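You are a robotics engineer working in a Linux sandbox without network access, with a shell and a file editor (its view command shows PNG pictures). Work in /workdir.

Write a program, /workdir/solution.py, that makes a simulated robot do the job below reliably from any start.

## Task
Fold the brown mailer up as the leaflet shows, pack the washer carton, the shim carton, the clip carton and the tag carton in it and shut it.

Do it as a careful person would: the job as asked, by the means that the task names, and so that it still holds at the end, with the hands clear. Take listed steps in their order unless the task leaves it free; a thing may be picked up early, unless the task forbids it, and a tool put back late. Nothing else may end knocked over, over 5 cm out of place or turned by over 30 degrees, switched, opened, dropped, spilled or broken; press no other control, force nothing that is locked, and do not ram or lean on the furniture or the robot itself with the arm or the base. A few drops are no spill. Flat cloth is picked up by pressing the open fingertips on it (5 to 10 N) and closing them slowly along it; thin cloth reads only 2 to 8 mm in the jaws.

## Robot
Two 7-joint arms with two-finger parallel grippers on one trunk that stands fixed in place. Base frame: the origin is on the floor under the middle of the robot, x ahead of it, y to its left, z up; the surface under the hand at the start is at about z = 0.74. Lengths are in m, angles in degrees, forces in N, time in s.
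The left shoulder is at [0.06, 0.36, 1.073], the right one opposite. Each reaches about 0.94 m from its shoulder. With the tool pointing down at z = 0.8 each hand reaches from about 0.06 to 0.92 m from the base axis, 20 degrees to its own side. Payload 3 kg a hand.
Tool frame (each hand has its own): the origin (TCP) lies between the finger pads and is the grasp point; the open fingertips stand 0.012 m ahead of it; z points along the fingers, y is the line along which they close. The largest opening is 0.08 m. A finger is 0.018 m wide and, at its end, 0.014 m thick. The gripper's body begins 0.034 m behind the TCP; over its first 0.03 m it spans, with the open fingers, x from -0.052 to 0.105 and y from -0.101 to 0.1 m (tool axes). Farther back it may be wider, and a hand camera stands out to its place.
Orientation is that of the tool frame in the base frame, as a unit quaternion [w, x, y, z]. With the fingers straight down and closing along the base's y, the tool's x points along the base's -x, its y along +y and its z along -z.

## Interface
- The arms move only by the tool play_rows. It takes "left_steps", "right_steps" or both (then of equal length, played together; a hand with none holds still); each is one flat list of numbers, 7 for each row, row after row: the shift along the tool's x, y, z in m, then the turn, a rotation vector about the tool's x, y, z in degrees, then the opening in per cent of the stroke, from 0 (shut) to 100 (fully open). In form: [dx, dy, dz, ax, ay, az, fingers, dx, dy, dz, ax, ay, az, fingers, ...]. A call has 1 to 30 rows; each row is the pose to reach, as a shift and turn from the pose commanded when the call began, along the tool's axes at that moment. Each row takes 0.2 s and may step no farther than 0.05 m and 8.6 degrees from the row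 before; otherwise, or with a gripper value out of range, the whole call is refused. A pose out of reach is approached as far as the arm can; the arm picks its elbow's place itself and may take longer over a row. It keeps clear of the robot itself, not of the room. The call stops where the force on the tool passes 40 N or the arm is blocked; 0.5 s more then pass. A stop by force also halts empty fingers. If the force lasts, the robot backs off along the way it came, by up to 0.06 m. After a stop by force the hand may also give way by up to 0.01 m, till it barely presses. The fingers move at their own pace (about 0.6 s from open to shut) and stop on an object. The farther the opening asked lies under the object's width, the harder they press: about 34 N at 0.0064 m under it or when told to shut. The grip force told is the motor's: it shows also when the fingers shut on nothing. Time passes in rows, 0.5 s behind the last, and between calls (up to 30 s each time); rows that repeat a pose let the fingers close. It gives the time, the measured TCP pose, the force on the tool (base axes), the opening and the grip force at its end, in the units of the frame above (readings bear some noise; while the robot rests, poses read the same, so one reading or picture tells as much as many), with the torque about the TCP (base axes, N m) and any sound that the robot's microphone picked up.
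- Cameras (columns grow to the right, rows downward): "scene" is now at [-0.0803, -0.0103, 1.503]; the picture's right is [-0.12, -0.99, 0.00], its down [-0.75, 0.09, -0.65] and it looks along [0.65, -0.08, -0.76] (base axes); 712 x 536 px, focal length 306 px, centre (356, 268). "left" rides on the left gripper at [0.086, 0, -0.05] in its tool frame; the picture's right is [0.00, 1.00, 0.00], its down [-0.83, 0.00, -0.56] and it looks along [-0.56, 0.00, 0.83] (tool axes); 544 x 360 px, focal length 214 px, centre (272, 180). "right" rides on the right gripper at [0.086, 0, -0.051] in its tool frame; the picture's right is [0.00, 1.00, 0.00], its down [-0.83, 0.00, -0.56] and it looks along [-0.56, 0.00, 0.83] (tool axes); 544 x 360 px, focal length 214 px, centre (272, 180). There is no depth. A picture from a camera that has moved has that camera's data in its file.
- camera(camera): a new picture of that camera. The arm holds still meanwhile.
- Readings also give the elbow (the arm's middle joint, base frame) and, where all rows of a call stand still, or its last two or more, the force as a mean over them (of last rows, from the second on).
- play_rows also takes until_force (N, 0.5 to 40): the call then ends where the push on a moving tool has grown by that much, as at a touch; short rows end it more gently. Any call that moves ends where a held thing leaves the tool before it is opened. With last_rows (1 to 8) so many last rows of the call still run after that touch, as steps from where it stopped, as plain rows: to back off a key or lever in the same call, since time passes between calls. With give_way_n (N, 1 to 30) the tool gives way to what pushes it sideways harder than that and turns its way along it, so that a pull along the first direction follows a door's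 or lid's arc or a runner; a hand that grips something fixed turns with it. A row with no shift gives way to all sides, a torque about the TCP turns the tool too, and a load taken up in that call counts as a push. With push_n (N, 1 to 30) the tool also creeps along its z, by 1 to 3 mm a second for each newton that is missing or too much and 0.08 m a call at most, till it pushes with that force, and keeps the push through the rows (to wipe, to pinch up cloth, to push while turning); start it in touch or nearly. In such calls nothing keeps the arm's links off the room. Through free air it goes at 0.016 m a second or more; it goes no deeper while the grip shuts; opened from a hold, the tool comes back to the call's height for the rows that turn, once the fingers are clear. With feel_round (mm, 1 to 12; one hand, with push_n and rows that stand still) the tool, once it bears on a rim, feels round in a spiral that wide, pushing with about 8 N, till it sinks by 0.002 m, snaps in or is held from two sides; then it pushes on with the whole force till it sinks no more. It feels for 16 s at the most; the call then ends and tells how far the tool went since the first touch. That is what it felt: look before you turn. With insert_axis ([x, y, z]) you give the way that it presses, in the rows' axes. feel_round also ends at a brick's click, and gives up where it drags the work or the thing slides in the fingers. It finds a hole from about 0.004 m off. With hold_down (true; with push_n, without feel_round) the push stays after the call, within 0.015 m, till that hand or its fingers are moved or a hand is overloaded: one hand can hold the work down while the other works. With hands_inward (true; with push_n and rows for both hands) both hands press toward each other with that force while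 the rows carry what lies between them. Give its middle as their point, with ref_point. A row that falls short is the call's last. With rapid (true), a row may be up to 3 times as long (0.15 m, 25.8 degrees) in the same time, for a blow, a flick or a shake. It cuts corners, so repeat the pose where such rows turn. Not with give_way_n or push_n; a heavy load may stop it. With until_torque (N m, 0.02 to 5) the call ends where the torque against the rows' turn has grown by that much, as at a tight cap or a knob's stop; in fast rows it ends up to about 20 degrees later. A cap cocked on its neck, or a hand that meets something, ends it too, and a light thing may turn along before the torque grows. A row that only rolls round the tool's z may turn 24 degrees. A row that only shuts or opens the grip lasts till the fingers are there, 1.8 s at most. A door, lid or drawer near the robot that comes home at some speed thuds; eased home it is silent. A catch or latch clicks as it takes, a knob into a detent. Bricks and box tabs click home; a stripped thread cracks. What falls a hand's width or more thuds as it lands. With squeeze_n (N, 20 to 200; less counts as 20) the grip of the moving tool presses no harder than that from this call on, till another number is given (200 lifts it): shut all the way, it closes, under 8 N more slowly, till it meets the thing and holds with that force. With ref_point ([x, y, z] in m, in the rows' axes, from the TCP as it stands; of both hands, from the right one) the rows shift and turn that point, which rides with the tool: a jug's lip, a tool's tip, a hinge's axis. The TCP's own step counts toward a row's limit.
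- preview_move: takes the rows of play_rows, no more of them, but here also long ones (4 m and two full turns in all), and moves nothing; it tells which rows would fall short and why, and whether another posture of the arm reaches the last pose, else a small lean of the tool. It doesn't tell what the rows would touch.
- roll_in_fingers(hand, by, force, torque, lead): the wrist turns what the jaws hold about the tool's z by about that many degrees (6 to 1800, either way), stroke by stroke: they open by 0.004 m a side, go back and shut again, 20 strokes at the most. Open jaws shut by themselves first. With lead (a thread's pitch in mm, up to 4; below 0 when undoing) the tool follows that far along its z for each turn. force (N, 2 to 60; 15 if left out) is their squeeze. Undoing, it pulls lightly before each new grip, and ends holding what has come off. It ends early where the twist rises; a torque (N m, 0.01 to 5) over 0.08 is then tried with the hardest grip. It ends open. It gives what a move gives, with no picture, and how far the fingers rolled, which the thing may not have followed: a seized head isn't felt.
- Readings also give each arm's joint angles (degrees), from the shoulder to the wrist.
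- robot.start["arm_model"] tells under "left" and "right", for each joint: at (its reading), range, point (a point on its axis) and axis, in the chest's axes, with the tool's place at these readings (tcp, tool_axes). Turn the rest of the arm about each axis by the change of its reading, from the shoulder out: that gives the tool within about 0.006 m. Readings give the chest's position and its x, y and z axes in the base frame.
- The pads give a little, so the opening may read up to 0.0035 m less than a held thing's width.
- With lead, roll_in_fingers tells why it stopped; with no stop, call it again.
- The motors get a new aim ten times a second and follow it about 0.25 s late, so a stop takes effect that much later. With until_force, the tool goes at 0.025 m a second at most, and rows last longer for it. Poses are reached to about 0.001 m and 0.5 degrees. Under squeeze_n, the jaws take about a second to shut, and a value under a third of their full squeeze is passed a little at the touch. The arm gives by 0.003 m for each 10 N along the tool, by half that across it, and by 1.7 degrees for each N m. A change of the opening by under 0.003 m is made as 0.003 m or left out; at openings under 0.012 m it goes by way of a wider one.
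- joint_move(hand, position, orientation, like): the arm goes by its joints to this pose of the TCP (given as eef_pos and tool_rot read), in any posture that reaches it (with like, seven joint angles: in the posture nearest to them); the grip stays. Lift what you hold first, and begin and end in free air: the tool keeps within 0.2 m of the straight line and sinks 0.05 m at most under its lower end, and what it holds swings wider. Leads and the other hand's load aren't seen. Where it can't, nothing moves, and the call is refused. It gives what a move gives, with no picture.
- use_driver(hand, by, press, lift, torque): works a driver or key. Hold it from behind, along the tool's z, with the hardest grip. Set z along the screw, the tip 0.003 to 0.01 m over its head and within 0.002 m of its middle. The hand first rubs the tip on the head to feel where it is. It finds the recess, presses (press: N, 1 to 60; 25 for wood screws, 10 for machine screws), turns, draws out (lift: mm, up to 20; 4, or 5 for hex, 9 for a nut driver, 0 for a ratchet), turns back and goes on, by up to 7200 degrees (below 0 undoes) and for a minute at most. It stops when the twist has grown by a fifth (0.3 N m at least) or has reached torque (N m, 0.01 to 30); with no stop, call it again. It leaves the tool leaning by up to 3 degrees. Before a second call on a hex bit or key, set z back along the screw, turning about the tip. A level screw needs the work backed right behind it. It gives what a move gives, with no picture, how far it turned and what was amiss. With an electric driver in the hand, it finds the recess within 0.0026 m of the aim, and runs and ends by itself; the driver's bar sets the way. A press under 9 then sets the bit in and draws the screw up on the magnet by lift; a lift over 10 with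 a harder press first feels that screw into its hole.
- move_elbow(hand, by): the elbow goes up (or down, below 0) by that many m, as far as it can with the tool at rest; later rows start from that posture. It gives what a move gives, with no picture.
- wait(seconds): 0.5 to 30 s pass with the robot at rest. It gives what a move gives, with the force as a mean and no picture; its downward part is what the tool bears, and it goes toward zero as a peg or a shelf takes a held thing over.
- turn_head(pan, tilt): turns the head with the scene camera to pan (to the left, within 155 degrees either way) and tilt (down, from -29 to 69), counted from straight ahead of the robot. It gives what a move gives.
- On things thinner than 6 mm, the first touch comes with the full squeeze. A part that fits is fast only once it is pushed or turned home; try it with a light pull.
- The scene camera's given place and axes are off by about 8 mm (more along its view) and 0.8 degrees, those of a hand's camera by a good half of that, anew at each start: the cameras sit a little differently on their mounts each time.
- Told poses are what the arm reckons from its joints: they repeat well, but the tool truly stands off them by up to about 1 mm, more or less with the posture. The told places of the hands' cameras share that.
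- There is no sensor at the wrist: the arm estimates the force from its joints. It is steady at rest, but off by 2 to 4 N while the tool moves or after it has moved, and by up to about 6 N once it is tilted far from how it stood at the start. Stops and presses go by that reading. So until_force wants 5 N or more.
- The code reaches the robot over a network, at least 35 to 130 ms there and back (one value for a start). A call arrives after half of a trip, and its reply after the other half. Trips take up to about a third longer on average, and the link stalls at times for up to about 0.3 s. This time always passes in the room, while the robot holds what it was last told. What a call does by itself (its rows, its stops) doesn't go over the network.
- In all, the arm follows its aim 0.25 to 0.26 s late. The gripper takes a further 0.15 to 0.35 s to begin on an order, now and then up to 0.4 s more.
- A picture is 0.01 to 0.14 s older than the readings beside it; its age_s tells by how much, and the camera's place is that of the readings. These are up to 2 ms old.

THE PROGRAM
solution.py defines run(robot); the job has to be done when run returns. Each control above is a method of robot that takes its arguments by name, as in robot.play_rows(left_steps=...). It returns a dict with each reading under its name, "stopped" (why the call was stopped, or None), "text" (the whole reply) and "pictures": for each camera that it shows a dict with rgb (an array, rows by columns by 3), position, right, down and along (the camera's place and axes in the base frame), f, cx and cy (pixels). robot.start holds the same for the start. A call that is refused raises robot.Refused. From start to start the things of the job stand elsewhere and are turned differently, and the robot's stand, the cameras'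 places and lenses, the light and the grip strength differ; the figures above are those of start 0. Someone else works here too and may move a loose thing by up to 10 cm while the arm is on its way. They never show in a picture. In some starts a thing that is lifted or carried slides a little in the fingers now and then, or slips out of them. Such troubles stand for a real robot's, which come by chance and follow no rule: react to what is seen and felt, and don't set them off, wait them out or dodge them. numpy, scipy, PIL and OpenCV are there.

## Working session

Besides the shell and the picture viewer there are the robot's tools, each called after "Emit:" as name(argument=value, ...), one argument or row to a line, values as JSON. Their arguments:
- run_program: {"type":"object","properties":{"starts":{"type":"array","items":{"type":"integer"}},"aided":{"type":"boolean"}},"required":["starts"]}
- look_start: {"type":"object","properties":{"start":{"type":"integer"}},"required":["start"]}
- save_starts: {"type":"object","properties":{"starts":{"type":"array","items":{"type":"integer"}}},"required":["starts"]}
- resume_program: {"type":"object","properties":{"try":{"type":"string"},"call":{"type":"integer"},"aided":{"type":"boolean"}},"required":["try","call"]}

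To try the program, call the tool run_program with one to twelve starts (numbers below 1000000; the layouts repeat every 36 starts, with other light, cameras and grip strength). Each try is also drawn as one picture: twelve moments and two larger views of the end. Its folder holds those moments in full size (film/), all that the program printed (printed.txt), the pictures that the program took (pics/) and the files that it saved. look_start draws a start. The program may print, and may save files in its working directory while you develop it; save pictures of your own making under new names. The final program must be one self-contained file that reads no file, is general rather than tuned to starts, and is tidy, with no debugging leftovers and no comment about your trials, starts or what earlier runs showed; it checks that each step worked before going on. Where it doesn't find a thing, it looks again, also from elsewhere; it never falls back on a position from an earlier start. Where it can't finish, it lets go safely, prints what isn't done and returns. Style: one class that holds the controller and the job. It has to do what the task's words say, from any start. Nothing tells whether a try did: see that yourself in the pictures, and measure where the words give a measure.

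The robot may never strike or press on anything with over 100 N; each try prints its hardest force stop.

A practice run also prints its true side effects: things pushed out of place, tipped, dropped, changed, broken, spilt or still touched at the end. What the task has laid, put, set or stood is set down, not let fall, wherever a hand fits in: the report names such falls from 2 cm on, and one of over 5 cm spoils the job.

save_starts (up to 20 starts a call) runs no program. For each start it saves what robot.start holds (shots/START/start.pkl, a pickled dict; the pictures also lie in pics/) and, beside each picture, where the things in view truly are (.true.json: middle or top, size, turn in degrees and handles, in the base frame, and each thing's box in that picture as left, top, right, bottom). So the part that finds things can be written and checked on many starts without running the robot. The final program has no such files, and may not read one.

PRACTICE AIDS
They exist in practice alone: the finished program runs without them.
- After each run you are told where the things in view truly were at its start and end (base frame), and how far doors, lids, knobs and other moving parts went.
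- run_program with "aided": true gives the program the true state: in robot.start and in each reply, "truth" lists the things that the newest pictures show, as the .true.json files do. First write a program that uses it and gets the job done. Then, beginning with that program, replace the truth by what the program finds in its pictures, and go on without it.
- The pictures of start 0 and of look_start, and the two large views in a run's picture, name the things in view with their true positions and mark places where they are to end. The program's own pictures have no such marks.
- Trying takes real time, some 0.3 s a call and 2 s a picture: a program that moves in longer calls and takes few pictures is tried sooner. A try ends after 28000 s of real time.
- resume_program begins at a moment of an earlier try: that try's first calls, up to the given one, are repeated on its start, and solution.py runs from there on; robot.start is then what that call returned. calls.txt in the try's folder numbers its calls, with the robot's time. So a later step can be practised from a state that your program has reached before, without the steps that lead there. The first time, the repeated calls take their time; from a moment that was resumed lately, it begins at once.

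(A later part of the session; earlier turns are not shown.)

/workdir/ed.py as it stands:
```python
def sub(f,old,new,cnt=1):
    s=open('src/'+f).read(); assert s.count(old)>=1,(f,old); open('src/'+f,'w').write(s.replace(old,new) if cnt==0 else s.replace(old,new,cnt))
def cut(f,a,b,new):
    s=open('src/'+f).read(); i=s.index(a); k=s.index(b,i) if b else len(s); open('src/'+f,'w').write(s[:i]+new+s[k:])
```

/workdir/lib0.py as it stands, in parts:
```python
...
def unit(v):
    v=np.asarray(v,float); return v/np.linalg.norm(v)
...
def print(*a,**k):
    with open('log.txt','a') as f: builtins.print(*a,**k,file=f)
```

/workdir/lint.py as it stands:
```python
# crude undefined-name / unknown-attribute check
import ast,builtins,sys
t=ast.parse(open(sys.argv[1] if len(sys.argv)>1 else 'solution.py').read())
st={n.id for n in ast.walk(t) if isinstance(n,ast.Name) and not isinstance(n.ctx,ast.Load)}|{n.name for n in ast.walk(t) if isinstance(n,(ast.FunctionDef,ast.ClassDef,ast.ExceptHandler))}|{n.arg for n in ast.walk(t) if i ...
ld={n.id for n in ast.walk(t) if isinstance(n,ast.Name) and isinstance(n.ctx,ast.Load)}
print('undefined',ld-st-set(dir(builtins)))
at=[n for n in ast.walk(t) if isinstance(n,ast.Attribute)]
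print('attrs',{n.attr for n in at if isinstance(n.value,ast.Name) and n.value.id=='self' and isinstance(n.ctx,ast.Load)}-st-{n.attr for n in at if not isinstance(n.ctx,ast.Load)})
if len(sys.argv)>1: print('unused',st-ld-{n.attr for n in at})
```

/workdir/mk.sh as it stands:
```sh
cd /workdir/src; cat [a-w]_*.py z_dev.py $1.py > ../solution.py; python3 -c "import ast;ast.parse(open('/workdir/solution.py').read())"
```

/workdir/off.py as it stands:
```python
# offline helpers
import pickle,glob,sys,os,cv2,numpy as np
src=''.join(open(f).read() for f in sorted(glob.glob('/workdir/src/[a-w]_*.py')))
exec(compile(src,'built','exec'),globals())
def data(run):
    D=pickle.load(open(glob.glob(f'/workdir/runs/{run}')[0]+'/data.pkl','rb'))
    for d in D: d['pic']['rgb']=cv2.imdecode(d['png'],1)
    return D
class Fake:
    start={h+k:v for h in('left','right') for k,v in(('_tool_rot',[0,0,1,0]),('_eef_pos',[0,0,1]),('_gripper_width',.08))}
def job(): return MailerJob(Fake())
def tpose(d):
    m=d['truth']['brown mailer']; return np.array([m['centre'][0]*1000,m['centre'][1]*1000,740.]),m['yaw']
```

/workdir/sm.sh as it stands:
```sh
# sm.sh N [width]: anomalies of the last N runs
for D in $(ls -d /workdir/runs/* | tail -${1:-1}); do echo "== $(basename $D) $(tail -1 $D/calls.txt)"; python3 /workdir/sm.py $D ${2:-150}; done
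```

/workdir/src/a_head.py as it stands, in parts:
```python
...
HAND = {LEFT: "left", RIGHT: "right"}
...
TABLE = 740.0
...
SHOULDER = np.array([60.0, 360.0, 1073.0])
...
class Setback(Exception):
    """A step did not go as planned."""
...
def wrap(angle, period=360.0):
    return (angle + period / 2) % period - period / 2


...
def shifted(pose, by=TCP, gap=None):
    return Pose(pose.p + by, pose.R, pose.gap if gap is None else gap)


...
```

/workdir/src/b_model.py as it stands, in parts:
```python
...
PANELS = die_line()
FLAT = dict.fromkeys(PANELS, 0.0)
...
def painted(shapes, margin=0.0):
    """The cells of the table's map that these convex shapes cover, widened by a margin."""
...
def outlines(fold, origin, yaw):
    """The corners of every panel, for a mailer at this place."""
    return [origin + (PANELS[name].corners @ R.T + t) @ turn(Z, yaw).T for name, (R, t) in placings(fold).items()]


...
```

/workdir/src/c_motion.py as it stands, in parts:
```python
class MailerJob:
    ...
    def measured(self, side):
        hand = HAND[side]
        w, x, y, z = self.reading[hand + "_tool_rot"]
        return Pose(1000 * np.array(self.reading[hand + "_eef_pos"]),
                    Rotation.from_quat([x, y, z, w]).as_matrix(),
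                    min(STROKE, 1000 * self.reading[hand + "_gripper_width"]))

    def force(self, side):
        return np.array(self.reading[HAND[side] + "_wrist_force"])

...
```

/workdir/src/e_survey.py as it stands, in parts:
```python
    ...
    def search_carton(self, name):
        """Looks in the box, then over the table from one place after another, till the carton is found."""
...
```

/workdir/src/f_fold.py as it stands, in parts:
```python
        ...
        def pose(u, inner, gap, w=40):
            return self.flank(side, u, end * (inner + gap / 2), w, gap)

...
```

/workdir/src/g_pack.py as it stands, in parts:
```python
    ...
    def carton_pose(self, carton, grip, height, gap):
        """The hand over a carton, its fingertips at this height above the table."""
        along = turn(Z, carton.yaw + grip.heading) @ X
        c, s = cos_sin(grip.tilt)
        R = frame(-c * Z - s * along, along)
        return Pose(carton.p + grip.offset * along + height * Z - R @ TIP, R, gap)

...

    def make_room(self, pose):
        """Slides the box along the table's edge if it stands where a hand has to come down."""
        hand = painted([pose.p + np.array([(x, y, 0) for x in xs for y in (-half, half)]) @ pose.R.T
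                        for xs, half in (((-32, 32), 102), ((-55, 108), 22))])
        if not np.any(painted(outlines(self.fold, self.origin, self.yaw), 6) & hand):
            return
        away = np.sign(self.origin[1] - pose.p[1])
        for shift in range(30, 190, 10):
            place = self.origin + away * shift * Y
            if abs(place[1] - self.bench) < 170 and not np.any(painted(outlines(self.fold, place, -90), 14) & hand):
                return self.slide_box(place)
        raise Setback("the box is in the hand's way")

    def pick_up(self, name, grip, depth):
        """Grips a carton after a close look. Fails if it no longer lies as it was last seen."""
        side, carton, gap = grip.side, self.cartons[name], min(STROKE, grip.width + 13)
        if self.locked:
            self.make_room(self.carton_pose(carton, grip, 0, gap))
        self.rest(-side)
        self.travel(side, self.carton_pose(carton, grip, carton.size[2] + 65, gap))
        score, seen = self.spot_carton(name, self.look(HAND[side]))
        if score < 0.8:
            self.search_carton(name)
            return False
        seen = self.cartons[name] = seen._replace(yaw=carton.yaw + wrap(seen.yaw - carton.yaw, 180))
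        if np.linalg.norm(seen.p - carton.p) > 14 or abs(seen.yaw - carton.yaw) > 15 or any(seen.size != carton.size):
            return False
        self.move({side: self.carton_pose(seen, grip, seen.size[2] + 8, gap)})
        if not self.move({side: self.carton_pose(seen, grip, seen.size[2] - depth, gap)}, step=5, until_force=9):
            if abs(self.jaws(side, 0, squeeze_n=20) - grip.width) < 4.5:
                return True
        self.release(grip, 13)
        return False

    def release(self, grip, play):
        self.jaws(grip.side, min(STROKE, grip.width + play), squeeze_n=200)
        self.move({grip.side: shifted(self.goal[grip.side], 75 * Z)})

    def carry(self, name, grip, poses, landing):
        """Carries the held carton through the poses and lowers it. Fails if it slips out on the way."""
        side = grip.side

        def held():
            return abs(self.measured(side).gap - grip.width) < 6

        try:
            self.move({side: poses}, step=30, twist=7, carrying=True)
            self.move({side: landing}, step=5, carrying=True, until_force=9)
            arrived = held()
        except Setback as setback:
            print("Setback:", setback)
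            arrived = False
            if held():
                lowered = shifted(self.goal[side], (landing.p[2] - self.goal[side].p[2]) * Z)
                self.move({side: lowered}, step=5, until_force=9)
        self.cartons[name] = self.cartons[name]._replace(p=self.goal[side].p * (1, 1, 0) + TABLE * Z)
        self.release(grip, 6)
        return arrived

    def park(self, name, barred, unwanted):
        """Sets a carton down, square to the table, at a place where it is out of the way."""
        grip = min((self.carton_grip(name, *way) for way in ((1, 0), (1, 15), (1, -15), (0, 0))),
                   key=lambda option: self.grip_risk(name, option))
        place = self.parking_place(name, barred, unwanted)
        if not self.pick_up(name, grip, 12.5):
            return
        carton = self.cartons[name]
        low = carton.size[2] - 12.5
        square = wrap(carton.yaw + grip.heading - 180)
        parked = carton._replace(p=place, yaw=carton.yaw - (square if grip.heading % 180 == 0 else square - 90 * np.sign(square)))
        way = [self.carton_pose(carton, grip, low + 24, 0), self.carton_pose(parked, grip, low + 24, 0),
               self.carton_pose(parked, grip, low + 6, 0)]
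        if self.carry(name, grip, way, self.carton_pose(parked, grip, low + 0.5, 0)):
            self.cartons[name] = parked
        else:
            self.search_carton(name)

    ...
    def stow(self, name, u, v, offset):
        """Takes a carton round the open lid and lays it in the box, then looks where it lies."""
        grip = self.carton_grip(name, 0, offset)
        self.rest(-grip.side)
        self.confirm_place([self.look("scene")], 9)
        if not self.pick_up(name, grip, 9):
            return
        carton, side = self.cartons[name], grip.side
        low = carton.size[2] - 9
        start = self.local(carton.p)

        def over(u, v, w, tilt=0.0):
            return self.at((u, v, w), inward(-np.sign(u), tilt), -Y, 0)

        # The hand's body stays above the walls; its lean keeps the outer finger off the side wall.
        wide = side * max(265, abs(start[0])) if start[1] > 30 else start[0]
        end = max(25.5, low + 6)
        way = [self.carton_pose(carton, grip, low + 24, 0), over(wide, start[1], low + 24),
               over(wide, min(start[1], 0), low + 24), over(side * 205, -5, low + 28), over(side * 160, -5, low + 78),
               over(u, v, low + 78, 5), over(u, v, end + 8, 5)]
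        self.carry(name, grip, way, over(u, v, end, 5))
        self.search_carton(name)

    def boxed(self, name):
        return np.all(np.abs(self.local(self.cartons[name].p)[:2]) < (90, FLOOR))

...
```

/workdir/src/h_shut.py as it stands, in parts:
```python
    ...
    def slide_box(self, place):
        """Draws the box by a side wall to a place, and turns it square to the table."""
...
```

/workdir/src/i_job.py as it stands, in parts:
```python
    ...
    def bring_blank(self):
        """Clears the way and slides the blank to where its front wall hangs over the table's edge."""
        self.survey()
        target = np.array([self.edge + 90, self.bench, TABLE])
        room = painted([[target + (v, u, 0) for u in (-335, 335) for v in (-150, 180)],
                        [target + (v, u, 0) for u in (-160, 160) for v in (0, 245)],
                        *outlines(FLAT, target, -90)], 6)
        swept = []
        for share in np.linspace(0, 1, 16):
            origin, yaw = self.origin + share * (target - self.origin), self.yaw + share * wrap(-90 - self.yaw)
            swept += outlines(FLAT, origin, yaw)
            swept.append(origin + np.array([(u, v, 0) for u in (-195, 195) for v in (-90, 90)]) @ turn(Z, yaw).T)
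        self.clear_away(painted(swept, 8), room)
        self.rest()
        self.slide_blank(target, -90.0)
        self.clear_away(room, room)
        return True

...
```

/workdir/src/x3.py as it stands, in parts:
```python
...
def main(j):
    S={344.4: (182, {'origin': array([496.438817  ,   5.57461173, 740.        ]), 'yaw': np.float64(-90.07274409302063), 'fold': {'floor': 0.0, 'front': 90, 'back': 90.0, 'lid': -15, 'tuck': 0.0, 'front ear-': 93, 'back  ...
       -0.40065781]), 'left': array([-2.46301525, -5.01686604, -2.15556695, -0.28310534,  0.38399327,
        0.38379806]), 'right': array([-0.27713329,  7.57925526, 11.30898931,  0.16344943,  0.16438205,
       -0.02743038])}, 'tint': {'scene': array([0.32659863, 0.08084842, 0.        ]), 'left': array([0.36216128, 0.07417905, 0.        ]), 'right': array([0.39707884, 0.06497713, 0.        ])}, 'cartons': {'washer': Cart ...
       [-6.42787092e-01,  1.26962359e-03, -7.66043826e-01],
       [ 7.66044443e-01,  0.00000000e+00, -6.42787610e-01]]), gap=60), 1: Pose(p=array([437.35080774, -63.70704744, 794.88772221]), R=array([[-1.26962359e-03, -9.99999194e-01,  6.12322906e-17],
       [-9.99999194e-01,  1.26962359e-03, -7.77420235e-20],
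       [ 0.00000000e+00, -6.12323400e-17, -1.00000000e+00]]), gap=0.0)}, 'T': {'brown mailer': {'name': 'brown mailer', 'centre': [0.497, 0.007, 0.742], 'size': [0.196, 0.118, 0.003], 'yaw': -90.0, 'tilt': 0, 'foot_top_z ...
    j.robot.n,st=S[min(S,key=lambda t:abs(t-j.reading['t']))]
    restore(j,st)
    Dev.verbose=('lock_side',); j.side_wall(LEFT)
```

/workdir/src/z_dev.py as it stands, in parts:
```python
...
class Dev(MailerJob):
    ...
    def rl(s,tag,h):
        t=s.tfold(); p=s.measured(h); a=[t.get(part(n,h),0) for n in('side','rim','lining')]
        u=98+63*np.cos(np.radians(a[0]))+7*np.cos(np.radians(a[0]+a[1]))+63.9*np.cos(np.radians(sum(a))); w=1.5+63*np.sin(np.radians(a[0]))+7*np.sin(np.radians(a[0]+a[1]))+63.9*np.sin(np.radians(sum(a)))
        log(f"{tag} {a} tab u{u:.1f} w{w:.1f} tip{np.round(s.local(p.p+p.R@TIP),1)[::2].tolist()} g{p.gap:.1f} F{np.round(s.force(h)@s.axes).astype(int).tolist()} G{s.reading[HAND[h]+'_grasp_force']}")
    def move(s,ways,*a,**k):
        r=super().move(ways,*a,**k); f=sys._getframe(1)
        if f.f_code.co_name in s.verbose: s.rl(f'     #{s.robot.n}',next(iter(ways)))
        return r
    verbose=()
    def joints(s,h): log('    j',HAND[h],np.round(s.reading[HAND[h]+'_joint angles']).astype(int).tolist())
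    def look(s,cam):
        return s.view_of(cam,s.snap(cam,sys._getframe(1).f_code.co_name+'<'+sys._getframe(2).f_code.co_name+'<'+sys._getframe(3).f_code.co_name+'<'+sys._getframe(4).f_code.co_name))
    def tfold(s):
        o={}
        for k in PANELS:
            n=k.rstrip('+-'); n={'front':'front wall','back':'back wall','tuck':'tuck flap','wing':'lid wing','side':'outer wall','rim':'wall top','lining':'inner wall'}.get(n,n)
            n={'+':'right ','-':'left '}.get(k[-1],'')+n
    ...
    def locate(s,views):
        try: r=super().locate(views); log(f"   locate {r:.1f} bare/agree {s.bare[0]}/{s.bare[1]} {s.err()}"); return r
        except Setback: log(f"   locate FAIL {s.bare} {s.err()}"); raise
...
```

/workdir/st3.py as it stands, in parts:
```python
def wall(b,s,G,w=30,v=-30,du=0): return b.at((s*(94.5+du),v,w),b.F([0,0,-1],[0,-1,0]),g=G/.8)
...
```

View /workdir/m1.png

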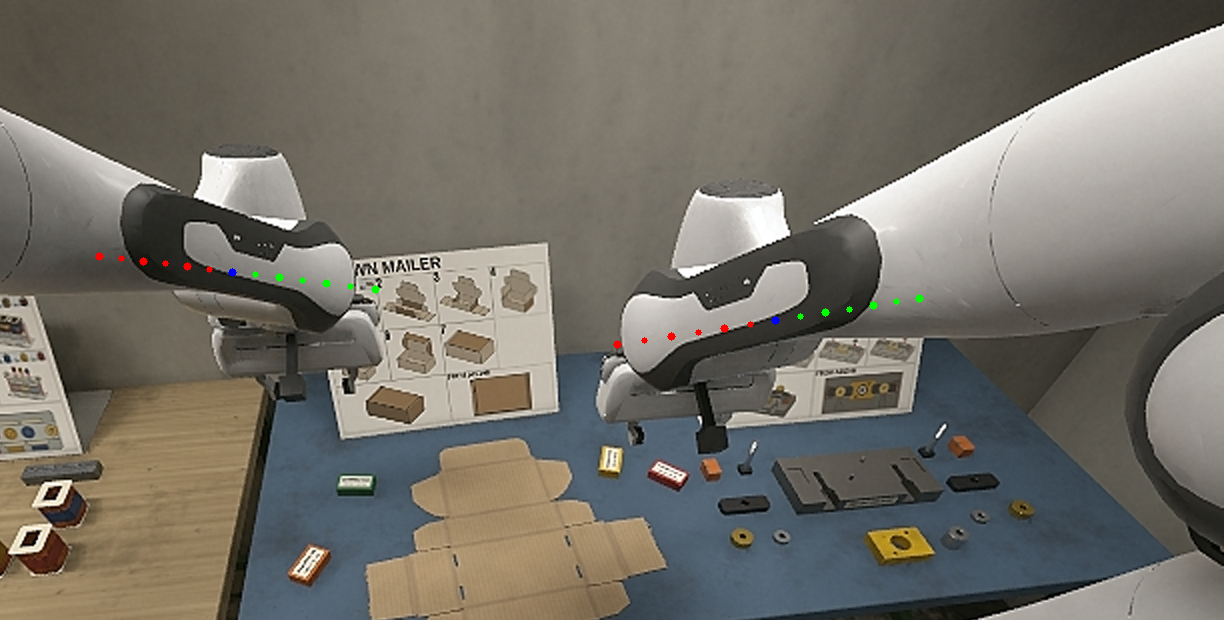

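```bash
cd /workdir; python3 - <<'E'
from ed import *
cut('g_pack.py','    def make_room','    def pick_up','''    def make_room(self, side, pose):
        """Slides the box along the table's edge if it stands where a hand or its forearm has to come down."""
        hand = painted([pose.p + np.array([(x, y, 0) for x in xs for y in (-half, half)]) @ pose.R.T
                        for xs, half in (((-32, 32), 102), ((-55, 108), 22))])
        ahead = unit((pose.p - SHOULDER * (1, -side, 1)) * (1, 1, 0))
        forearm = painted([[pose.p + along * ahead + side * bulge * np.cross(Z, ahead)
                            for along in (-200, -30) for bulge in (-60, 155)]])

        def in_the_way(origin, yaw, margin):
            panels = dict(zip(PANELS, outlines(self.fold, origin, yaw)))
            return np.any(painted(panels.values(), margin) & hand
                          | painted([panels["lid"], panels["tuck"]], margin) & forearm)

        if not in_the_way(self.origin, self.yaw, 6):
            return
        for y in sorted(np.arange(self.bench - 220, self.left - 110, 10), key=lambda y: abs(y - self.origin[1])):
            place = np.array([self.edge + 90, y, TABLE])
            if not in_the_way(place, -90, 18):
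                return self.slide_box(place)
        raise Setback("the box is in the arm's way")

''')
sub('g_pack.py','self.make_room(self.carton_pose(carton, grip, 0, gap))','self.make_room(side, self.carton_pose(carton, grip, 0, gap))')
cut('g_pack.py','    def carry(','    def park(','''    def holds(self, grip):
        return abs(self.measured(grip.side).gap - grip.width) < 6

    def carry(self, name, grip, way, landing):
        """Carries the held carton along a way and sets it down by the poses that landing() then gives.

        Tells whether it arrived or slipped out. After any other setback it is taken back first.
        """
        side = grip.side
        way = [self.goal[side], *way]

        def lower(*poses):
            self.move({side: list(poses[:-1])}, twist=7, carrying=True)
            self.move({side: poses[-1]}, step=5, carrying=True, until_force=9)

        try:
            self.move({side: way}, twist=7, carrying=True)
            lower(*landing())
            return self.holds(grip)
        except Setback:
            if not self.holds(grip):
                return False
            here = self.goal[side]
            passed = max(2, np.argmin([np.linalg.norm(pose.p - here.p) for pose in way]))
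            lower(shifted(here, (way[passed].p[2] + 10 - here.p[2]) * Z), *way[passed - 1::-1])
            raise
        finally:
            self.cartons[name] = self.cartons[name]._replace(p=self.goal[side].p * (1, 1, 0) + TABLE * Z)
            self.release(grip, 6)

''')
cut('g_pack.py','        square = wrap(carton.yaw','            self.cartons[name] = parked','''        askew = wrap(carton.yaw + grip.heading - 180)
        if grip.heading % 180:
            askew -= 90 * np.sign(askew)
        parked = carton._replace(p=place, yaw=carton.yaw - askew)
        way = [self.carton_pose(spot, grip, low + 24, 0) for spot in (carton, parked)]
        if self.carry(name, grip, way, lambda: [self.carton_pose(parked, grip, low + up, 0) for up in (6, 0.5)]):
''')
cut('g_pack.py',"        # The hand's body stays above","    def boxed",'''        def landing():
            # The hand's body stays above the walls; its lean keeps the outer finger off the side wall.
            self.locate([self.look(HAND[side])])
            end = max(25.5, low + 6)
            return [over(u, v, w, 5) for w in (low + 78, end + 8, end)]

        wide = side * max(265, abs(start[0])) if start[1] > 30 else start[0]
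        way = [self.carton_pose(carton, grip, low + 24, 0), over(wide, start[1], low + 24),
               over(wide, min(start[1], 0), low + 24), over(side * 205, -5, low + 28),
               over(side * 160, -5, low + 78), over(u, v, low + 78, 5)]
        self.carry(name, grip, way, landing)
        self.search_carton(name)

''')
cut('i_job.py','        room = painted([[target','        swept = []','''        room = painted([[target + (v, u, 0) for u in (-335, 335) for v in (-150, 180)],
                        [target + (v, u, 0) for u in (-160, 160) for v in (0, 245)],
                        [target + (v, u, 0) for u in (-110, 110) for v in (0, 330)],
                        *outlines(FLAT, target, -90)], 6)
''')
sub('z_dev.py',"    verbose=()","    verbose=('lock_side',)")
sub('z_dev.py',"""G{s.reading[HAND[h]+'_grasp_force']}")""","""G{s.reading[HAND[h]+'_grasp_force']} H{np.round(s.force(-h)@s.axes).astype(int).tolist()}")""")
E
sed -n '/def park(/,/def boxed/p' src/g_pack.py
```

```text
    def park(self, name, barred, unwanted):
        """Sets a carton down, square to the table, at a place where it is out of the way."""
        grip = min((self.carton_grip(name, *way) for way in ((1, 0), (1, 15), (1, -15), (0, 0))),
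                   key=lambda option: self.grip_risk(name, option))
        place = self.parking_place(name, barred, unwanted)
        if not self.pick_up(name, grip, 12.5):
            return
        carton = self.cartons[name]
        low = carton.size[2] - 12.5
        askew = wrap(carton.yaw + grip.heading - 180)
        if grip.heading % 180:
            askew -= 90 * np.sign(askew)
        parked = carton._replace(p=place, yaw=carton.yaw - askew)
        way = [self.carton_pose(spot, grip, low + 24, 0) for spot in (carton, parked)]
        if self.carry(name, grip, way, lambda: [self.carton_pose(parked, grip, low + up, 0) for up in (6, 0.5)]):
            self.cartons[name] = parked
        else:
            self.search_carton(name)

    def clear_away(self, barred, unwanted):
        """Parks the cartons that lie on the barred cells, the farthest first."""
        for _ in range(14):
            astray = [name for name, carton in self.cartons.items() if np.any(painted([cuboid(carton)]) & barred)]
            if not astray:
                return
            self.park(max(astray, key=lambda name: self.cartons[name].p[0]), barred, unwanted)
        raise Setback("the cartons cannot be cleared out of the way")

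    def stow(self, name, u, v, offset):
        """Takes a carton round the open lid and lays it in the box, then looks where it lies."""
        grip = self.carton_grip(name, 0, offset)
        self.rest(-grip.side)
        self.confirm_place([self.look("scene")], 9)
        if not self.pick_up(name, grip, 9):
            return
        carton, side = self.cartons[name], grip.side
        low = carton.size[2] - 9
        start = self.local(carton.p)

        def over(u, v, w, tilt=0.0):
            return self.at((u, v, w), inward(-np.sign(u), tilt), -Y, 0)

        def landing():
            # The hand's body stays above the walls; its lean keeps the outer finger off the side wall.
            self.locate([self.look(HAND[side])])
            end = max(25.5, low + 6)
            return [over(u, v, w, 5) for w in (low + 78, end + 8, end)]

        wide = side * max(265, abs(start[0])) if start[1] > 30 else start[0]
        way = [self.carton_pose(carton, grip, low + 24, 0), over(wide, start[1], low + 24),
               over(wide, min(start[1], 0), low + 24), over(side * 205, -5, low + 28),
               over(side * 160, -5, low + 78), over(u, v, low + 78, 5)]
        self.carry(name, grip, way, landing)
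        self.search_carton(name)

    def boxed(self, name):
```

```bash
cd /workdir; python3 - <<'E'
from ed import *
sub('g_pack.py','''            return np.any(painted(panels.values(), margin) & hand
                          | painted([panels["lid"], panels["tuck"]], margin) & forearm)
''','''            return (side * (origin[1] - pose.p[1]) < 0 or np.any(painted(panels.values(), margin) & hand)
                    or np.any(painted([panels["lid"], panels["tuck"]], margin) & forearm))
''')
E
sh mk.sh x2; python3 lint.py
```

```text
undefined set()
attrs set()
```

Emit:
run_program(
  starts=[16,12,26,34],
  aided=true,
)

```text
start 16: the program ran to its end; ended at 654 s after 382 calls; force stops 0; side effects: pk clips on the floor; pk shims on the floor; pk tags on the floor; picture: runs/073_start16/film.png
truly, at the start (base frame, m): brown mailer middle [0.655, -0.077, 0.741], turned -151.0 degrees; washer carton middle [0.874, 0.176, 0.749], turned 67.0 degrees; brown mailer inside top [0.657, -0.081, 0.743], turned -151.0 degrees; shim carton middle [0.648, 0.186, 0.749], turned -143.0 degrees; clip carton middle [0.51, -0.335, 0.749], turned 11.0 degrees; tag carton middle [0.656, -0.395, 0.749], turned -57.0 degrees; brown mailer right lid wing middle [0.647, -0.288, 0.741], turned to 0.0 degrees (shut 90.0, open 0.0); brown mailer right back ear middle [0.593, -0.214, 0.741], turned to 0.0 degrees (shut 90.0, open 0.0); knurled nut middle [0.588, -0.465, 0.749], turned -90.0 degrees; brown mailer lid middle [0.743, -0.234, 0.741], turned to -0.0 degrees (shut 90.0, open 0.0); clamp strap middle [0.663, -0.5, 0.746], turned -90.0 degrees; brown mailer tuck flap middle [0.785, -0.308, 0.741], turned to -0.0 degrees (shut 90.0, open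 0.0); brown mailer right wall top middle [0.512, -0.158, 0.741], turned to -0.0 degrees (shut 90.0, open 0.0); brown mailer right inner wall middle [0.482, -0.175, 0.741], turned to 0.0 degrees (shut 90.0, open 0.0); brown mailer right outer wall middle [0.542, -0.141, 0.741], turned to -0.0 degrees (shut 90.0, open 0.0); brown mailer back wall middle [0.7, -0.156, 0.741], turned to -0.0 degrees (shut 90.0, open 0.0)
truly, at the end (base frame, m): brown mailer middle [0.46, 0.199, 0.086], turned -46.0 degrees; washer carton middle [0.974, 0.179, 0.749], turned 65.0 degrees; brown mailer inside top [0.458, 0.197, 0.088], turned -46.0 degrees; shim carton middle [0.302, 0.361, 0.009], turned -91.0 degrees; knurled nut middle [0.588, -0.465, 0.749], turned -90.0 degrees; thick washer middle [0.588, -0.535, 0.744], turned -90.0 degrees; clamp strap middle [0.663, -0.5, 0.746], turned -90.0 degrees
truly, parts that move: brown mailer right lid wing turns from 90 (shut) to 0 (open) degrees: 0 at the start, -1.1 to 0.3 on the way, 0.3 at the end; brown mailer right back ear turns from 90 (shut) to 0 (open) degrees: 0 at the start, -64.4 to 154.7 on the way, 89.5 at the end; brown mailer lid turns from 90 (shut) to 0 (open) degrees: -0 at the start, -73.3 to 41.1 on the way, 15.4 at the end; brown mailer tuck flap turns from 90 (shut) to 0 (open) degrees: -0 at the start, -0 to 1.3 on the way, 1.2 at the end; brown mailer right wall top turns from 90 (shut) to 0 (open) degrees: -0 at the start, -0 to 99.1 on the way, 89.5 at the end; brown mailer right inner wall turns from 90 (shut) to 0 (open) degrees: 0 at the start, 0 to 111.4 on the way, 89.8 at the end; brown mailer right outer wall turns from 90 (shut) to 0 (open) degrees: -0 at the start, -0 to 90.4 on the way, 89.6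 at the end; brown mailer back wall turns from 90 (shut) to 0 (open) degrees: -0 at the start, -0.7 to 117.6 on the way, 91.2 at the end

start 12: the program ran to its end; ended at 1098 s after 588 calls; force stops 0; side effects: none; picture: runs/073_start12/film.png
truly, at the start (base frame, m): brown mailer middle [0.6, 0.134, 0.741], turned -138.0 degrees; washer carton middle [0.493, 0.353, 0.749], turned -142.0 degrees; brown mailer inside top [0.603, 0.131, 0.743], turned -138.0 degrees; shim carton middle [0.636, 0.397, 0.749], turned -179.0 degrees; clip carton middle [0.782, -0.192, 0.749], turned -172.0 degrees; tag carton middle [0.65, -0.228, 0.749], turned 39.0 degrees; brown mailer left front ear middle [0.63, 0.281, 0.741], turned to -0.0 degrees (shut 90.0, open 0.0); brown mailer right back ear middle [0.57, -0.014, 0.741], turned to 0.0 degrees (shut 90.0, open 0.0); brown mailer right lid wing middle [0.639, -0.074, 0.741], turned to 0.0 degrees (shut 90.0, open 0.0); brown mailer right inner wall middle [0.452, 0.0, 0.741], turned to 0.0 degrees (shut 90.0, open 0.0); brown mailer front wall middle [0.54, 0.201, 0.741], turned to 0.0 degrees (shut 90.0, open 0.0); brown mailer right wall top middle [0.478, 0.023, 0.741], turned to 0.0 degrees (shut 90.0, open 0.0); brown mailer right outer wall middle [0.504, 0.046, 0.741], turned to -0.0 degrees (shut 90.0, open 0.0); brown mailer left outer wall middle [0.697, 0.221, 0.741], turned to -0.0 degrees (shut 90.0, open 0.0); brown mailer left wall top middle [0.723, 0.244, 0.741], turned to 0.0 degrees (shut 90.0, open 0.0); knurled nut middle [0.538, -0.315, 0.749], turned -90.0 degrees
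truly, at the end (base frame, m): brown mailer left wall top middle [0.49, 0.206, 0.805], turned to 85.7 degrees (shut 90.0, open 0.0); thick washer middle [0.538, -0.385, 0.744], turned -90.0 degrees; knurled nut middle [0.538, -0.315, 0.749], turned -90.0 degrees; brown mailer left outer wall middle [0.489, 0.21, 0.773], turned to 89.6 degrees (shut 90.0, open 0.0); brown mailer left inner wall middle [0.49, 0.202, 0.774], turned to 93.6 degrees (shut 90.0, open 0.0); brown mailer left lid wing middle [0.491, 0.194, 0.78], turned to 99.7 degrees (shut 90.0, open 0.0); die holder middle [0.493, -0.56, 0.749], turned -90.0 degrees; clamp strap middle [0.613, -0.35, 0.746], turned -90.0 degrees; brown mailer lid middle [0.495, 0.111, 0.803], turned to 91.5 degrees (shut 90.0, open 0.0); brown mailer front wall middle [0.434, 0.109, 0.773], turned to 89.8 degrees (shut 90.0, open 0.0); slotted bolster middle [0.639, -0.56, 0.76], turned -90.0 degrees; tee bolt middle [0.698, -0.385, 0.776], turned -90.0 degrees; brown mailer back wall middle [0.552, 0.114, 0.773], turned to 90.1 degrees (shut 90.0, open 0.0); heel block middle [0.698, -0.32, 0.75], turned -90.0 degrees
truly, parts that move: brown mailer left front ear turns from 90 (shut) to 0 (open) degrees: -0 at the start, -0 to 152.7 on the way, 89.5 at the end; brown mailer right back ear turns from 90 (shut) to 0 (open) degrees: 0 at the start, -66 to 152.6 on the way, 89.5 at the end; brown mailer right lid wing turns from 90 (shut) to 0 (open) degrees: 0 at the start, -7.1 to 171.5 on the way, 101.5 at the end; brown mailer right inner wall turns from 90 (shut) to 0 (open) degrees: 0 at the start, 0 to 119 on the way, 94.3 at the end; brown mailer front wall turns from 90 (shut) to 0 (open) degrees: 0 at the start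, 0 to 124.9 on the way, 89.8 at the end; brown mailer right wall top turns from 90 (shut) to 0 (open) degrees: 0 at the start, 0 to 99.3 on the way, 85 at the end; brown mailer right outer wall turns from 90 (shut) to 0 (open) degrees: -0 at the start, -0.1 to 90.4 on the way, 89.6 at the end; brown mailer left outer wall turns from 90 (shut) to 0 (open) degrees: -0 at the start, -0.1 to 90.4 on the way, 89.6 at the end

start 26: the program ran to its end; ended at 891 s after 498 calls; force stops 1, the hardest at 40 N; side effects: none; picture: runs/073_start26/film.png
truly, at the start (base frame, m): brown mailer middle [0.504, 0.069, 0.741], turned -55.0 degrees; washer carton middle [0.517, 0.353, 0.749], turned 26.0 degrees; brown mailer inside top [0.507, 0.072, 0.743], turned -55.0 degrees; shim carton middle [0.65, 0.313, 0.749], turned -147.0 degrees; clip carton middle [0.745, -0.228, 0.749], turned -52.0 degrees; tag carton middle [0.476, -0.269, 0.749], turned -178.0 degrees; brown mailer right inner wall middle [0.617, -0.094, 0.741], turned to 0.0 degrees (shut 90.0, open 0.0); brown mailer right wall top middle [0.597, -0.066, 0.741], turned to 0.0 degrees (shut 90.0, open 0.0); brown mailer left lid wing middle [0.589, 0.263, 0.741], turned to 0.0 degrees (shut 90.0, open 0.0); brown mailer right front ear middle [0.499, -0.081, 0.741], turned to -0.0 degrees (shut 90.0, open 0.0); brown mailer right outer wall middle [0.578, -0.037, 0.741], turned to -0.0 degrees (shut 90.0, open 0.0); brown mailer left back ear middle [0.508, 0.22, 0.741], turned to 0.0 degrees (shut 90.0, open 0.0); heel block middle [0.648, -0.37, 0.75], turned -90.0 degrees; brown mailer lid middle [0.651, 0.172, 0.741], turned to -0.0 degrees (shut 90.0, open 0.0); brown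 mailer tuck flap middle [0.721, 0.22, 0.741], turned to -0.0 degrees (shut 90.0, open 0.0); knurled nut middle [0.488, -0.365, 0.749], turned -90.0 degrees
truly, at the end (base frame, m): knurled nut middle [0.488, -0.365, 0.749], turned -90.0 degrees; thick washer middle [0.488, -0.435, 0.744], turned -90.0 degrees; clamp strap middle [0.563, -0.4, 0.746], turned -90.0 degrees; die holder middle [0.443, -0.61, 0.749], turned -90.0 degrees; brown mailer left wall top middle [0.441, 0.122, 0.805], turned to 85.6 degrees (shut 90.0, open 0.0); tee bolt middle [0.648, -0.435, 0.776], turned -90.0 degrees; brown mailer left outer wall middle [0.441, 0.125, 0.773], turned to 89.6 degrees (shut 90.0, open 0.0); brown mailer left inner wall middle [0.441, 0.118, 0.774], turned to 93.7 degrees (shut 90.0, open 0.0); brown mailer left lid wing middle [0.443, 0.11, 0.78], turned to 100.2 degrees (shut 90.0, open 0.0); heel block middle [0.648, -0.37, 0.75], turned -90.0 degrees; brown mailer right wall top middle [0.442, -0.068, 0.805], turned to 88.2 degrees (shut 90.0, open 0.0); slotted bolster middle [0.589, -0.61, 0.76], turned -90.0 degrees; brown mailer right outer wall middle [0.442, -0.072, 0.773], turned to 89.6 degrees (shut 90.0, open 0.0); brown mailer right inner wall middle [0.442, -0.065, 0.774], turned to 91.1 degrees (shut 90.0, open 0.0); brown mailer right lid wing middle [0.444, -0.056, 0.78], turned to 99.7 degrees (shut 90.0, open 0.0)
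truly, parts that move: brown mailer right inner wall turns from 90 (shut) to 0 (open) degrees: 0 at the start, 0 to 113.2 on the way, 91.1 at the end; brown mailer right wall top turns from 90 (shut) to 0 (open) degrees: 0 at the start, 0 to 99.1 on the way, 88.2 at the end; brown mailer left lid wing turns from 90 (shut) to 0 (open) degrees: 0 at the start, 0 to 169.6 on the way, 100.2 at the end; brown mailer right front ear turns from 90 (shut) to 0 (open) degrees: -0 at the start, -0 to 153.3 on the way, 89.5 at the end; brown mailer right outer wall turns from 90 (shut) to 0 (open) degrees: -0 at the start, -0 to 90.4 on the way, 89.6 at the end; brown mailer left back ear turns from 90 (shut) to 0 (open) degrees: 0 at the start, -36 to 152.7 on the way, 89.5 at the end; brown mailer lid turns from 90 (shut) to 0 (open) degrees: -0 at the start, -73.1 to 91.5 on the way, 91.5 at the end; brown mailer tuck flap turns from 90 (shut) to 0 (open) degrees: -0 at the start, -5.4 to 113.3 on the way, 88 at the end

start 34: the program ran to its end; ended at 685 s after 423 calls; force stops 0; side effects: none; picture: runs/073_start34/film.png
truly, at the start (base frame, m): brown mailer middle [0.569, -0.068, 0.741], turned -81.0 degrees; washer carton middle [0.598, 0.258, 0.749], turned -57.0 degrees; brown mailer inside top [0.573, -0.067, 0.743], turned -81.0 degrees; shim carton middle [0.776, 0.22, 0.749], turned 72.0 degrees; clip carton middle [0.495, -0.375, 0.749], turned 31.0 degrees; tag carton middle [0.48, -0.286, 0.749], turned -176.0 degrees; brown mailer right inner wall middle [0.599, -0.265, 0.741], turned to 0.0 degrees (shut 90.0, open 0.0); brown mailer right wall top middle [0.594, -0.231, 0.741], turned to 0.0 degrees (shut 90.0, open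 0.0); brown mailer right front ear middle [0.499, -0.201, 0.741], turned to -0.0 degrees (shut 90.0, open 0.0); brown mailer right outer wall middle [0.589, -0.196, 0.741], turned to -0.0 degrees (shut 90.0, open 0.0); knurled nut middle [0.588, -0.465, 0.749], turned -90.0 degrees; brown mailer left inner wall middle [0.539, 0.129, 0.741], turned to 0.0 degrees (shut 90.0, open 0.0); brown mailer right back ear middle [0.676, -0.174, 0.741], turned to 0.0 degrees (shut 90.0, open 0.0); brown mailer left wall top middle [0.544, 0.095, 0.741], turned to 0.0 degrees (shut 90.0, open 0.0); brown mailer front wall middle [0.48, -0.081, 0.741], turned to 0.0 degrees (shut 90.0, open 0.0); brown mailer left outer wall middle [0.55, 0.061, 0.741], turned to -0.0 degrees (shut 90.0, open 0.0)
truly, at the end (base frame, m): brown mailer middle [0.54, -0.001, 0.742], turned -90.0 degrees; washer carton middle [0.64, 0.256, 0.749], turned 0.0 degrees; brown mailer inside top [0.544, -0.001, 0.743], turned -90.0 degrees; shim carton middle [0.776, 0.22, 0.749], turned 72.0 degrees; clip carton middle [0.495, -0.375, 0.749], turned 31.0 degrees; tag carton middle [0.596, -0.363, 0.749], turned -180.0 degrees; knurled nut middle [0.588, -0.465, 0.749], turned -90.0 degrees; thick washer middle [0.588, -0.535, 0.744], turned -90.0 degrees; brown mailer left inner wall middle [0.54, 0.198, 0.742], turned to 0.0 degrees (shut 90.0, open 0.0); brown mailer right inner wall middle [0.54, -0.2, 0.742], turned to -0.0 degrees (shut 90.0, open 0.0); brown mailer right wall top middle [0.54, -0.166, 0.742], turned to 0.0 degrees (shut 90.0, open 0.0); brown mailer left wall top middle [0.54, 0.164, 0.742], turned to 0.0 degrees (shut 90.0, open 0.0); brown mailer right front ear middle [0.451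, -0.122, 0.742], turned to 0.3 degrees (shut 90.0, open 0.0); brown mailer left front ear middle [0.451, 0.12, 0.742], turned to 0.1 degrees (shut 90.0, open 0.0); clamp strap middle [0.663, -0.5, 0.746], turned -90.0 degrees; brown mailer right outer wall middle [0.54, -0.131, 0.742], turned to 0.0 degrees (shut 90.0, open 0.0)
truly, parts that move: brown mailer right inner wall turns from 90 (shut) to 0 (open) degrees: 0 at the start, 0 to 0 on the way, -0 at the end; brown mailer right wall top turns from 90 (shut) to 0 (open) degrees: 0 at the start, 0 to 0 on the way, 0 at the end; brown mailer right front ear turns from 90 (shut) to 0 (open) degrees: -0 at the start, -0 to 0.3 on the way, 0.3 at the end; brown mailer right outer wall turns from 90 (shut) to 0 (open) degrees: -0 at the start, -0 to -0 on the way, 0 at the end; brown mailer left inner wall turns from 90 (shut) to 0 (open) degrees: 0 at the start, 0 to 0 on the way, 0 at the end; brown mailer right back ear turns from 90 (shut) to 0 (open) degrees: 0 at the start, 0 to 0 on the way, 0 at the end; brown mailer left wall top turns from 90 (shut) to 0 (open) degrees: 0 at the start, 0 to 0 on the way, 0 at the end; brown mailer front wall turns from 90 (shut) to 0 (open) degrees: 0 at the start, 0 to 0 on the way, 0 at the end
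```

```bash
cd /workdir; sh sm.sh 4 200
```

```text
== 073_start12 588 1097.5 s joint_move
lock1 #175 True rwt=88 | lock-1 #225 True lwt=88 rwt=88 | 473 #249 slide_box[]->None | m[2, 0, 1] -0 t0 lbe=90 liw=91 low=90 lwt=88 rbe=90 riw=92 row=90 rwt=87 | stow shim #270 c[-35, 16, 12] 0 t0 m[0, -1, 1] | 532 #284 slide_box[]->None | m[1, 0, 1] -1 t0 lbe=90 liw=92 low=90 lwt=87 rbe=90 riw=92 row=90 rwt=87 |    locate FAIL (np.int64(26), 117) err[-1.4, 0.1] 0.6 | Setback: the mailer is not where it should be ['packing', 'stow', 'carry', 'landing', 'locate', 'locate'] | 585 #312 recover[]->None | m[1, 0, 1] -1 t0 lbe=90 liw=92 low=90 lwt=87 rbe=90 riw=92 row=90 rwt=87 | stow tag #324 c[185, 184, 9] 86 t0 m[1, 0, 1] | stow tag #329 c[185, 184, 9] 86 t0 m[1, 0, 1] | 635 #343 slide_box[]->None | m[1, 0, 1] -1 t0 lbe=90 liw=93 low=90 lwt=86 rbe=90 riw=92 row=90 rwt=87 | stow tag #364 c[-34, -31, 12] 1 t0 m[2, -2, 1] | 697 #378 slide_box[]->None | m[1, -1, 1] -1 t0 lbe=90 liw=93 low=90 lwt=86 rbe=90 riw=94 row=90 rwt=86 | stow washer #399 c[36, 17, 12] 0 t0 m[0, -2, 1] |    locate FAIL (np.int64(26), 126) err[-0.2, 2.0] -0.0 | Setback: the mailer is not where it should be ['packing', 'stow', 'carry', 'landing', 'locate', 'locate'] | 784 #427 recover[]->None | m[1, -1, 1] -0 t0 lbe=90 liw=93 low=90 lwt=86 rbe=90 riw=94 row=90 rwt=86 | stow clip #449 c[37, -27, 12] -1 t0 m[1, -2, 1] | shut #541  | shut #548 llw=100 l=92 rlw=102 tf=88 | read lid 86/92 | read lid 90/92 | read tuck 56/88 | shut #575 llw=100 l=92 rlw=102 | read lid 86/92 | read lid 90/92 | The mailer is packed and shut.
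  least agree 51
== 073_start16 376 653.3 s camera
lock1 #163 True rwt=91 | lock-1 #213 True lwt=88 rwt=90 | 451 #237 slide_box[]->None | m[0, -1, 1] -0 t0 lbe=90 liw=92 low=90 lwt=88 rbe=90 riw=90 row=90 rwt=90 | stow shim #258 c[-33, 18, 12] 0 t0 m[0, -3, 1] | stow clip #278 c[-36, -31, 12] 1 t0 m[0, -1, 1] | stow tag #297 c[34, 19, 12] -1 t0 m[0, -1, 1] | spot washer 0.00 | Setback: joint_move was refused: it found no way there; nothing moved ['packing', 'park', 'pick_up', 'search_carton', 'peek', 'swing', 'call', 'call'] | 585 #328 recover[]->None | m[0, -1, 1] -0 t0 liw=92 low=90 lwt=88 l=4 riw=90 row=90 rwt=90 | spot washer 0.00 |    locate FAIL (np.int64(78), 62) err[139.5, 11.2] -14.5 | Setback: joint_move was refused: it found no way there; nothing moved ['packing', 'park', 'pick_up', 'search_carton', 'peek', 'swing', 'call', 'call'] | 614 #351 recover[]->None | m[0, -1, 1] 0 t0 liw=92 low=90 lwt=88 rfe=90 riw=90 row=90 rwt=90 | spot washer 0.00 |    note #363 lift_clear: {'heard': 'thud, thud, thud, thud'} | Setback: joint_move was refused: it found no way there; nothing moved ['packing', 'park', 'pick_up', 'search_carton', 'peek', 'swing', 'call', 'call'] | Setback: joint_move was refused: it found no way there; nothing moved ['recover', 'size_up', 'inspect', 'swing', 'call', 'call'] | Setback: joint_move was refused: it found no way there; nothing moved ['recover', 'size_up', 'inspect', 'swing', 'call', 'call'] | Setback: joint_move was refused: it found no way there; nothing moved ['recover', 'size_up', 'inspect', 'swing', 'call', 'call'] | STAGE 11 False #382 | Not done: packing the fourth carton; folding the tuck flap; folding the lid's wings; shutting the lid
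  least agree 50
== 073_start26 498 890.8 s joint_move
lock1 #181 True rwt=90 | lock-1 #235 True lwt=88 rwt=90 | 474 #259 slide_box[]->None | m[0, -3, 1] -0 t0 lbe=90 liw=92 low=90 lwt=88 rbe=90 riw=90 row=90 rwt=89 | stow washer #280 c[-35, 18, 12] 1 t0 m[0, -2, 1] | stow tag #301 c[-36, -32, 12] 0 t0 m[-1, -3, 1] | stow shim #322 c[34, 16, 12] -1 t0 m[-1, -2, 1] |    note #330 pick_up: {'stopped in row 4 (right hand)': "changed by as much as was asked; the commanded pose now lies on the row's line, as far along as the tool got"} | stow clip #332 c[306, 362, 9] 37 t0 m[-1, -2, 1] | stow clip #337 c[306, 362, 9] 37 t0 m[-1, -2, 1] |    note #350 lower: {'stopped in row 2 (right hand)': 'passed its limit at 40 N'} | Setback: stopped in row 2 (right hand): passed its limit at 40 N ['packing', 'stow', 'carry', 'lower', 'move', 'move'] | 638 #366 recover[]->None | m[0, -2, 1] -0 t0 lbe=90 liw=92 low=90 lwt=88 rbe=90 riw=90 row=90 rwt=89 |    note #381 lower: {'stopped in row 2 (right hand)': "changed by as much as was asked; the commanded pose now lies on the row's line, as far along as the tool got"} | stow clip #388 c[35, -35, 12] -1 t0 m[-1, -2, 1] | shut #478  | shut #485 llw=100 l=92 rlw=100 tf=88 | read lid 86/92 | read lid 90/92 | The mailer is packed and shut.
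  least agree 51
== 073_start34 423 685.4 s joint_move
   note #84 carry: {'left hand OOR': 'row 10 (row 10: the arm is stretched; short by 0.013 m and 0.0 degrees)'} | Setback: left hand out of reach, approached as far as the arm can: row 10 (row 10: the arm is stretched; short by 0.013 m and 0.0 degrees) ['bring_blank', 'clear_away', 'park', 'carry', 'move', 'move' | 149 #94 recover[]->None | m[1, -3, 2] 2 t0  |    note #137 carry: {'left hand OOR': 'row 10 (row 10: the arm is stretched; short by 0.012 m and 0.0 degrees)'} | Setback: left hand out of reach, approached as far as the arm can: row 10 (row 10: the arm is stretched; short by 0.012 m and 0.0 degrees) ['bring_blank', 'clear_away', 'park', 'carry', 'move', 'move' | 236 #147 recover[]->None | m[1, -3, 2] 2 t0  |    note #203 carry: {'left hand OOR': 'row 10 (row 10: the arm is stretched; short by 0.012 m and 0.0 degrees)'} | Setback: left hand out of reach, approached as far as the arm can: row 10 (row 10: the arm is stretched; short by 0.012 m and 0.0 degrees) ['bring_blank', 'clear_away', 'park', 'carry', 'move', 'move' | 344 #213 recover[]->None | m[0, 1, 2] 2 t0  |    note #256 carry: {'left hand OOR': 'row 10 (row 10: the arm is stretched; short by 0.012 m and 0.0 degrees)'} |    note #258 lower: {'stopped in row 5 (left hand)': "changed by as much as was asked; the commanded pose now lies on the row's line, as far along as the tool got"} | Setback: left hand out of reach, approached as far as the arm can: row 10 (row 10: the arm is stretched; short by 0.012 m and 0.0 degrees) ['bring_blank', 'clear_away', 'park', 'carry', 'move', 'move' | 432 #266 recover[]->None | m[0, -3, 2] 2 t0  |    note #309 carry: {'left hand OOR': 'row 10 (row 10: the arm is stretched; short by 0.008 m and 0.0 degrees)'} | Setback: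 left hand out of reach, approached as far as the arm can: row 10 (row 10: the arm is stretched; short by 0.008 m and 0.0 degrees) ['bring_blank', 'clear_away', 'park', 'carry', 'move', 'move' | 517 #319 recover[]->None | m[-4, -4, 2] -2 t0  |    note #362 carry: {'left hand OOR': 'row 10 (row 10: the arm is stretched; short by 0.008 m and 0.0 degrees)'} | Setback: left hand out of reach, approached as far as the arm can: row 10 (row 10: the arm is stretched; short by 0.008 m and 0.0 degrees) ['bring_blank', 'clear_away', 'park', 'carry', 'move', 'move' | 601 #372 recover[]->None | m[-4, -4, 2] -2 t0  |    note #415 carry: {'left hand OOR': 'row 10 (row 10: the arm is stretched; short by 0.012 m and 0.0 degrees)'} | Setback: left hand out of reach, approached as far as the arm can: row 10 (row 10: the arm is stretched; short by 0.012 m and 0.0 degrees) ['bring_blank', 'clear_away', 'park', 'carry', 'move', 'move' | STAGE 0 False #419 | Not done: bringing the blank to the table's edge; folding up the front wall; folding up the back wall; folding in the right ears; locking the right side wall; folding in the left ears; locking the lef
  least agree 103
```

```bash
cd /workdir
sed -n '/stow..shim/,/STAGE 11/p' runs/073_start26/log.txt | cut -c1-170; python3 - <<'E'
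from off import *
for r in ('073_start12','073_start26'):
  D=data(r)
  print([(i,d['n'],d['tag'][:7]) for i,d in enumerate(D) if d['tag'][:7] in('landing','is_shut') or (r[-2:]=='26' and d['tag'][:7]=='pick_up')])
E
grep -h -A1 "^   spot" runs/073*/log.txt | grep locate | cut -c1-60 | tr '\n' ';'
```

```text
574 #322 stow['shim', 35, 8, 11]->None c[34, 16, 12] -1 t0 | m[-1, -2, 1] -1 t0 bw=89 fw=90 liw=92 low=90 lwt=88 l=-21
STAGE 10 True #322
   locate 2.4 bare/agree 0/189 err[0.0, 4.0] 0.7
   spot clip 0.90 [5.3 2.9] 1
   note #330 pick_up: {'stopped in row 4 (right hand)': "the force on the tool changed by as much as was asked; the commanded pose now lies on the row's line, as far alon
587 #332 stow['clip', 35, -32, 4]->None c[306, 362, 9] 37 t0 | m[-1, -2, 1] -1 t0 l=-21
   locate 2.2 bare/agree 0/189 err[0.1, 4.0] 0.6
   spot clip 0.96 [2.5 2.7] 0
590 #337 stow['clip', 35, -32, 4]->None c[306, 362, 9] 37 t0 | m[-1, -2, 1] -1 t0 l=-21
   locate 2.3 bare/agree 0/190 err[0.1, 4.1] 0.6
   spot clip 0.87 [4.8 2.6] 0
   locate 4.2 bare/agree 25/132 err[4.4, 2.5] 0.8
   note #350 lower: {'stopped in row 2 (right hand)': 'the force on the tool passed its limit at 40 N (the readings are from after the stop)'}
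Setback: stopped in row 2 (right hand): the force on the tool passed its limit at 40 N (the readings are from after the stop); the commanded pose is now the measured one 
   match 0.89
   locate 7.5 bare/agree 0/414 err[-0.1, 1.9] 0.0
638 #366 recover[]->None | m[0, -2, 1] -0 t0 lbe=90 liw=92 low=90 lwt=88 rbe=90 riw=90 row=90 rwt=89
   locate 1.9 bare/agree 0/189 err[-0.4, 3.4] 0.2
   spot clip 0.84 [5.4 4.4] 1
   locate 3.7 bare/agree 15/126 err[2.9, 2.0] 0.4
   note #381 lower: {'stopped in row 2 (right hand)': "the force on the tool changed by as much as was asked; the commanded pose now lies on the row's line, as far along 
   locate 2.9 bare/agree 0/189 err[1.2, 2.4] 0.1
671 #388 stow['clip', 35, -32, 4]->None c[35, -35, 12] -1 t0 | m[-1, -2, 1] -0 t0 l=-21 rbe=90 riw=90 row=90 rwt=89
STAGE 11 True #388
[(37, 261, 'landing'), (44, 296, 'landing'), (58, 355, 'landing'), (65, 390, 'landing'), (69, 411, 'landing'), (76, 440, 'landing'), (100, 556, 'is_shut'), (104, 583, 'is_shut')]
[(7, 24, 'pick_up'), (12, 55, 'pick_up'), (13, 68, 'pick_up'), (36, 265, 'pick_up'), (37, 271, 'landing'), (40, 286, 'pick_up'), (41, 292, 'landing'), (44, 307, 'pick_up'), (45, 313, 'landing'), (48, 328, 'pick_up'), (50, 337, 'pick_up'), (52, 342, 'pick_up'), (53, 348, 'landing'), (59, 373, 'pick_up'), (60, 379, 'landing'), (84, 493, 'is_shut')]
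   locate 3.3 bare/agree 7/98 err[0.4, 0.9] 0.1;   locate FAIL (np.int64(26), 117) err[-1.4, 0.1] 0.6;   locate 5.4 bare/agree 24/129 err[-5.0, 0.8] -0.0;   locate 3.6 bare/agree 13/94 err[-0.1, 2.6] -0.1;   locate FAIL (np.int64(26), 126) err[-0.2, 2.0] -0.0;   locate 3.8 bare/agree 26/131 err[2.3, 1.9] 0.3;   locate 2.2 bare/agree 15/103 err[0.9, 1.8] -0.3;   locate 4.5 bare/agree 21/114 err[-3.8, 0.4] -0.3;   locate 2.0 bare/agree 17/97 err[-1.9, 0.9] -0.4;   locate 3.1 bare/agree 0/140 err[11.6, 14.5] -5.5;   locate FAIL (np.int64(78), 62) err[139.5, 11.2] -14.5;   locate 13.0 bare/agree 0/103 err[141.3, 38.8] 9.0;   locate 1.9 bare/agree 7/101 err[1.4, 1.9] 0.6;   locate 3.3 bare/agree 24/128 err[-2.6, 3.2] 0.4;   locate 2.0 bare/agree 8/97 err[0.8, 1.4] 0.7;   locate 4.2 bare/agree 25/132 err[4.4, 2.5] 0.8;   locate 3.7 bare/agree 15/126 err[2.9, 2.0] 0.4;
```

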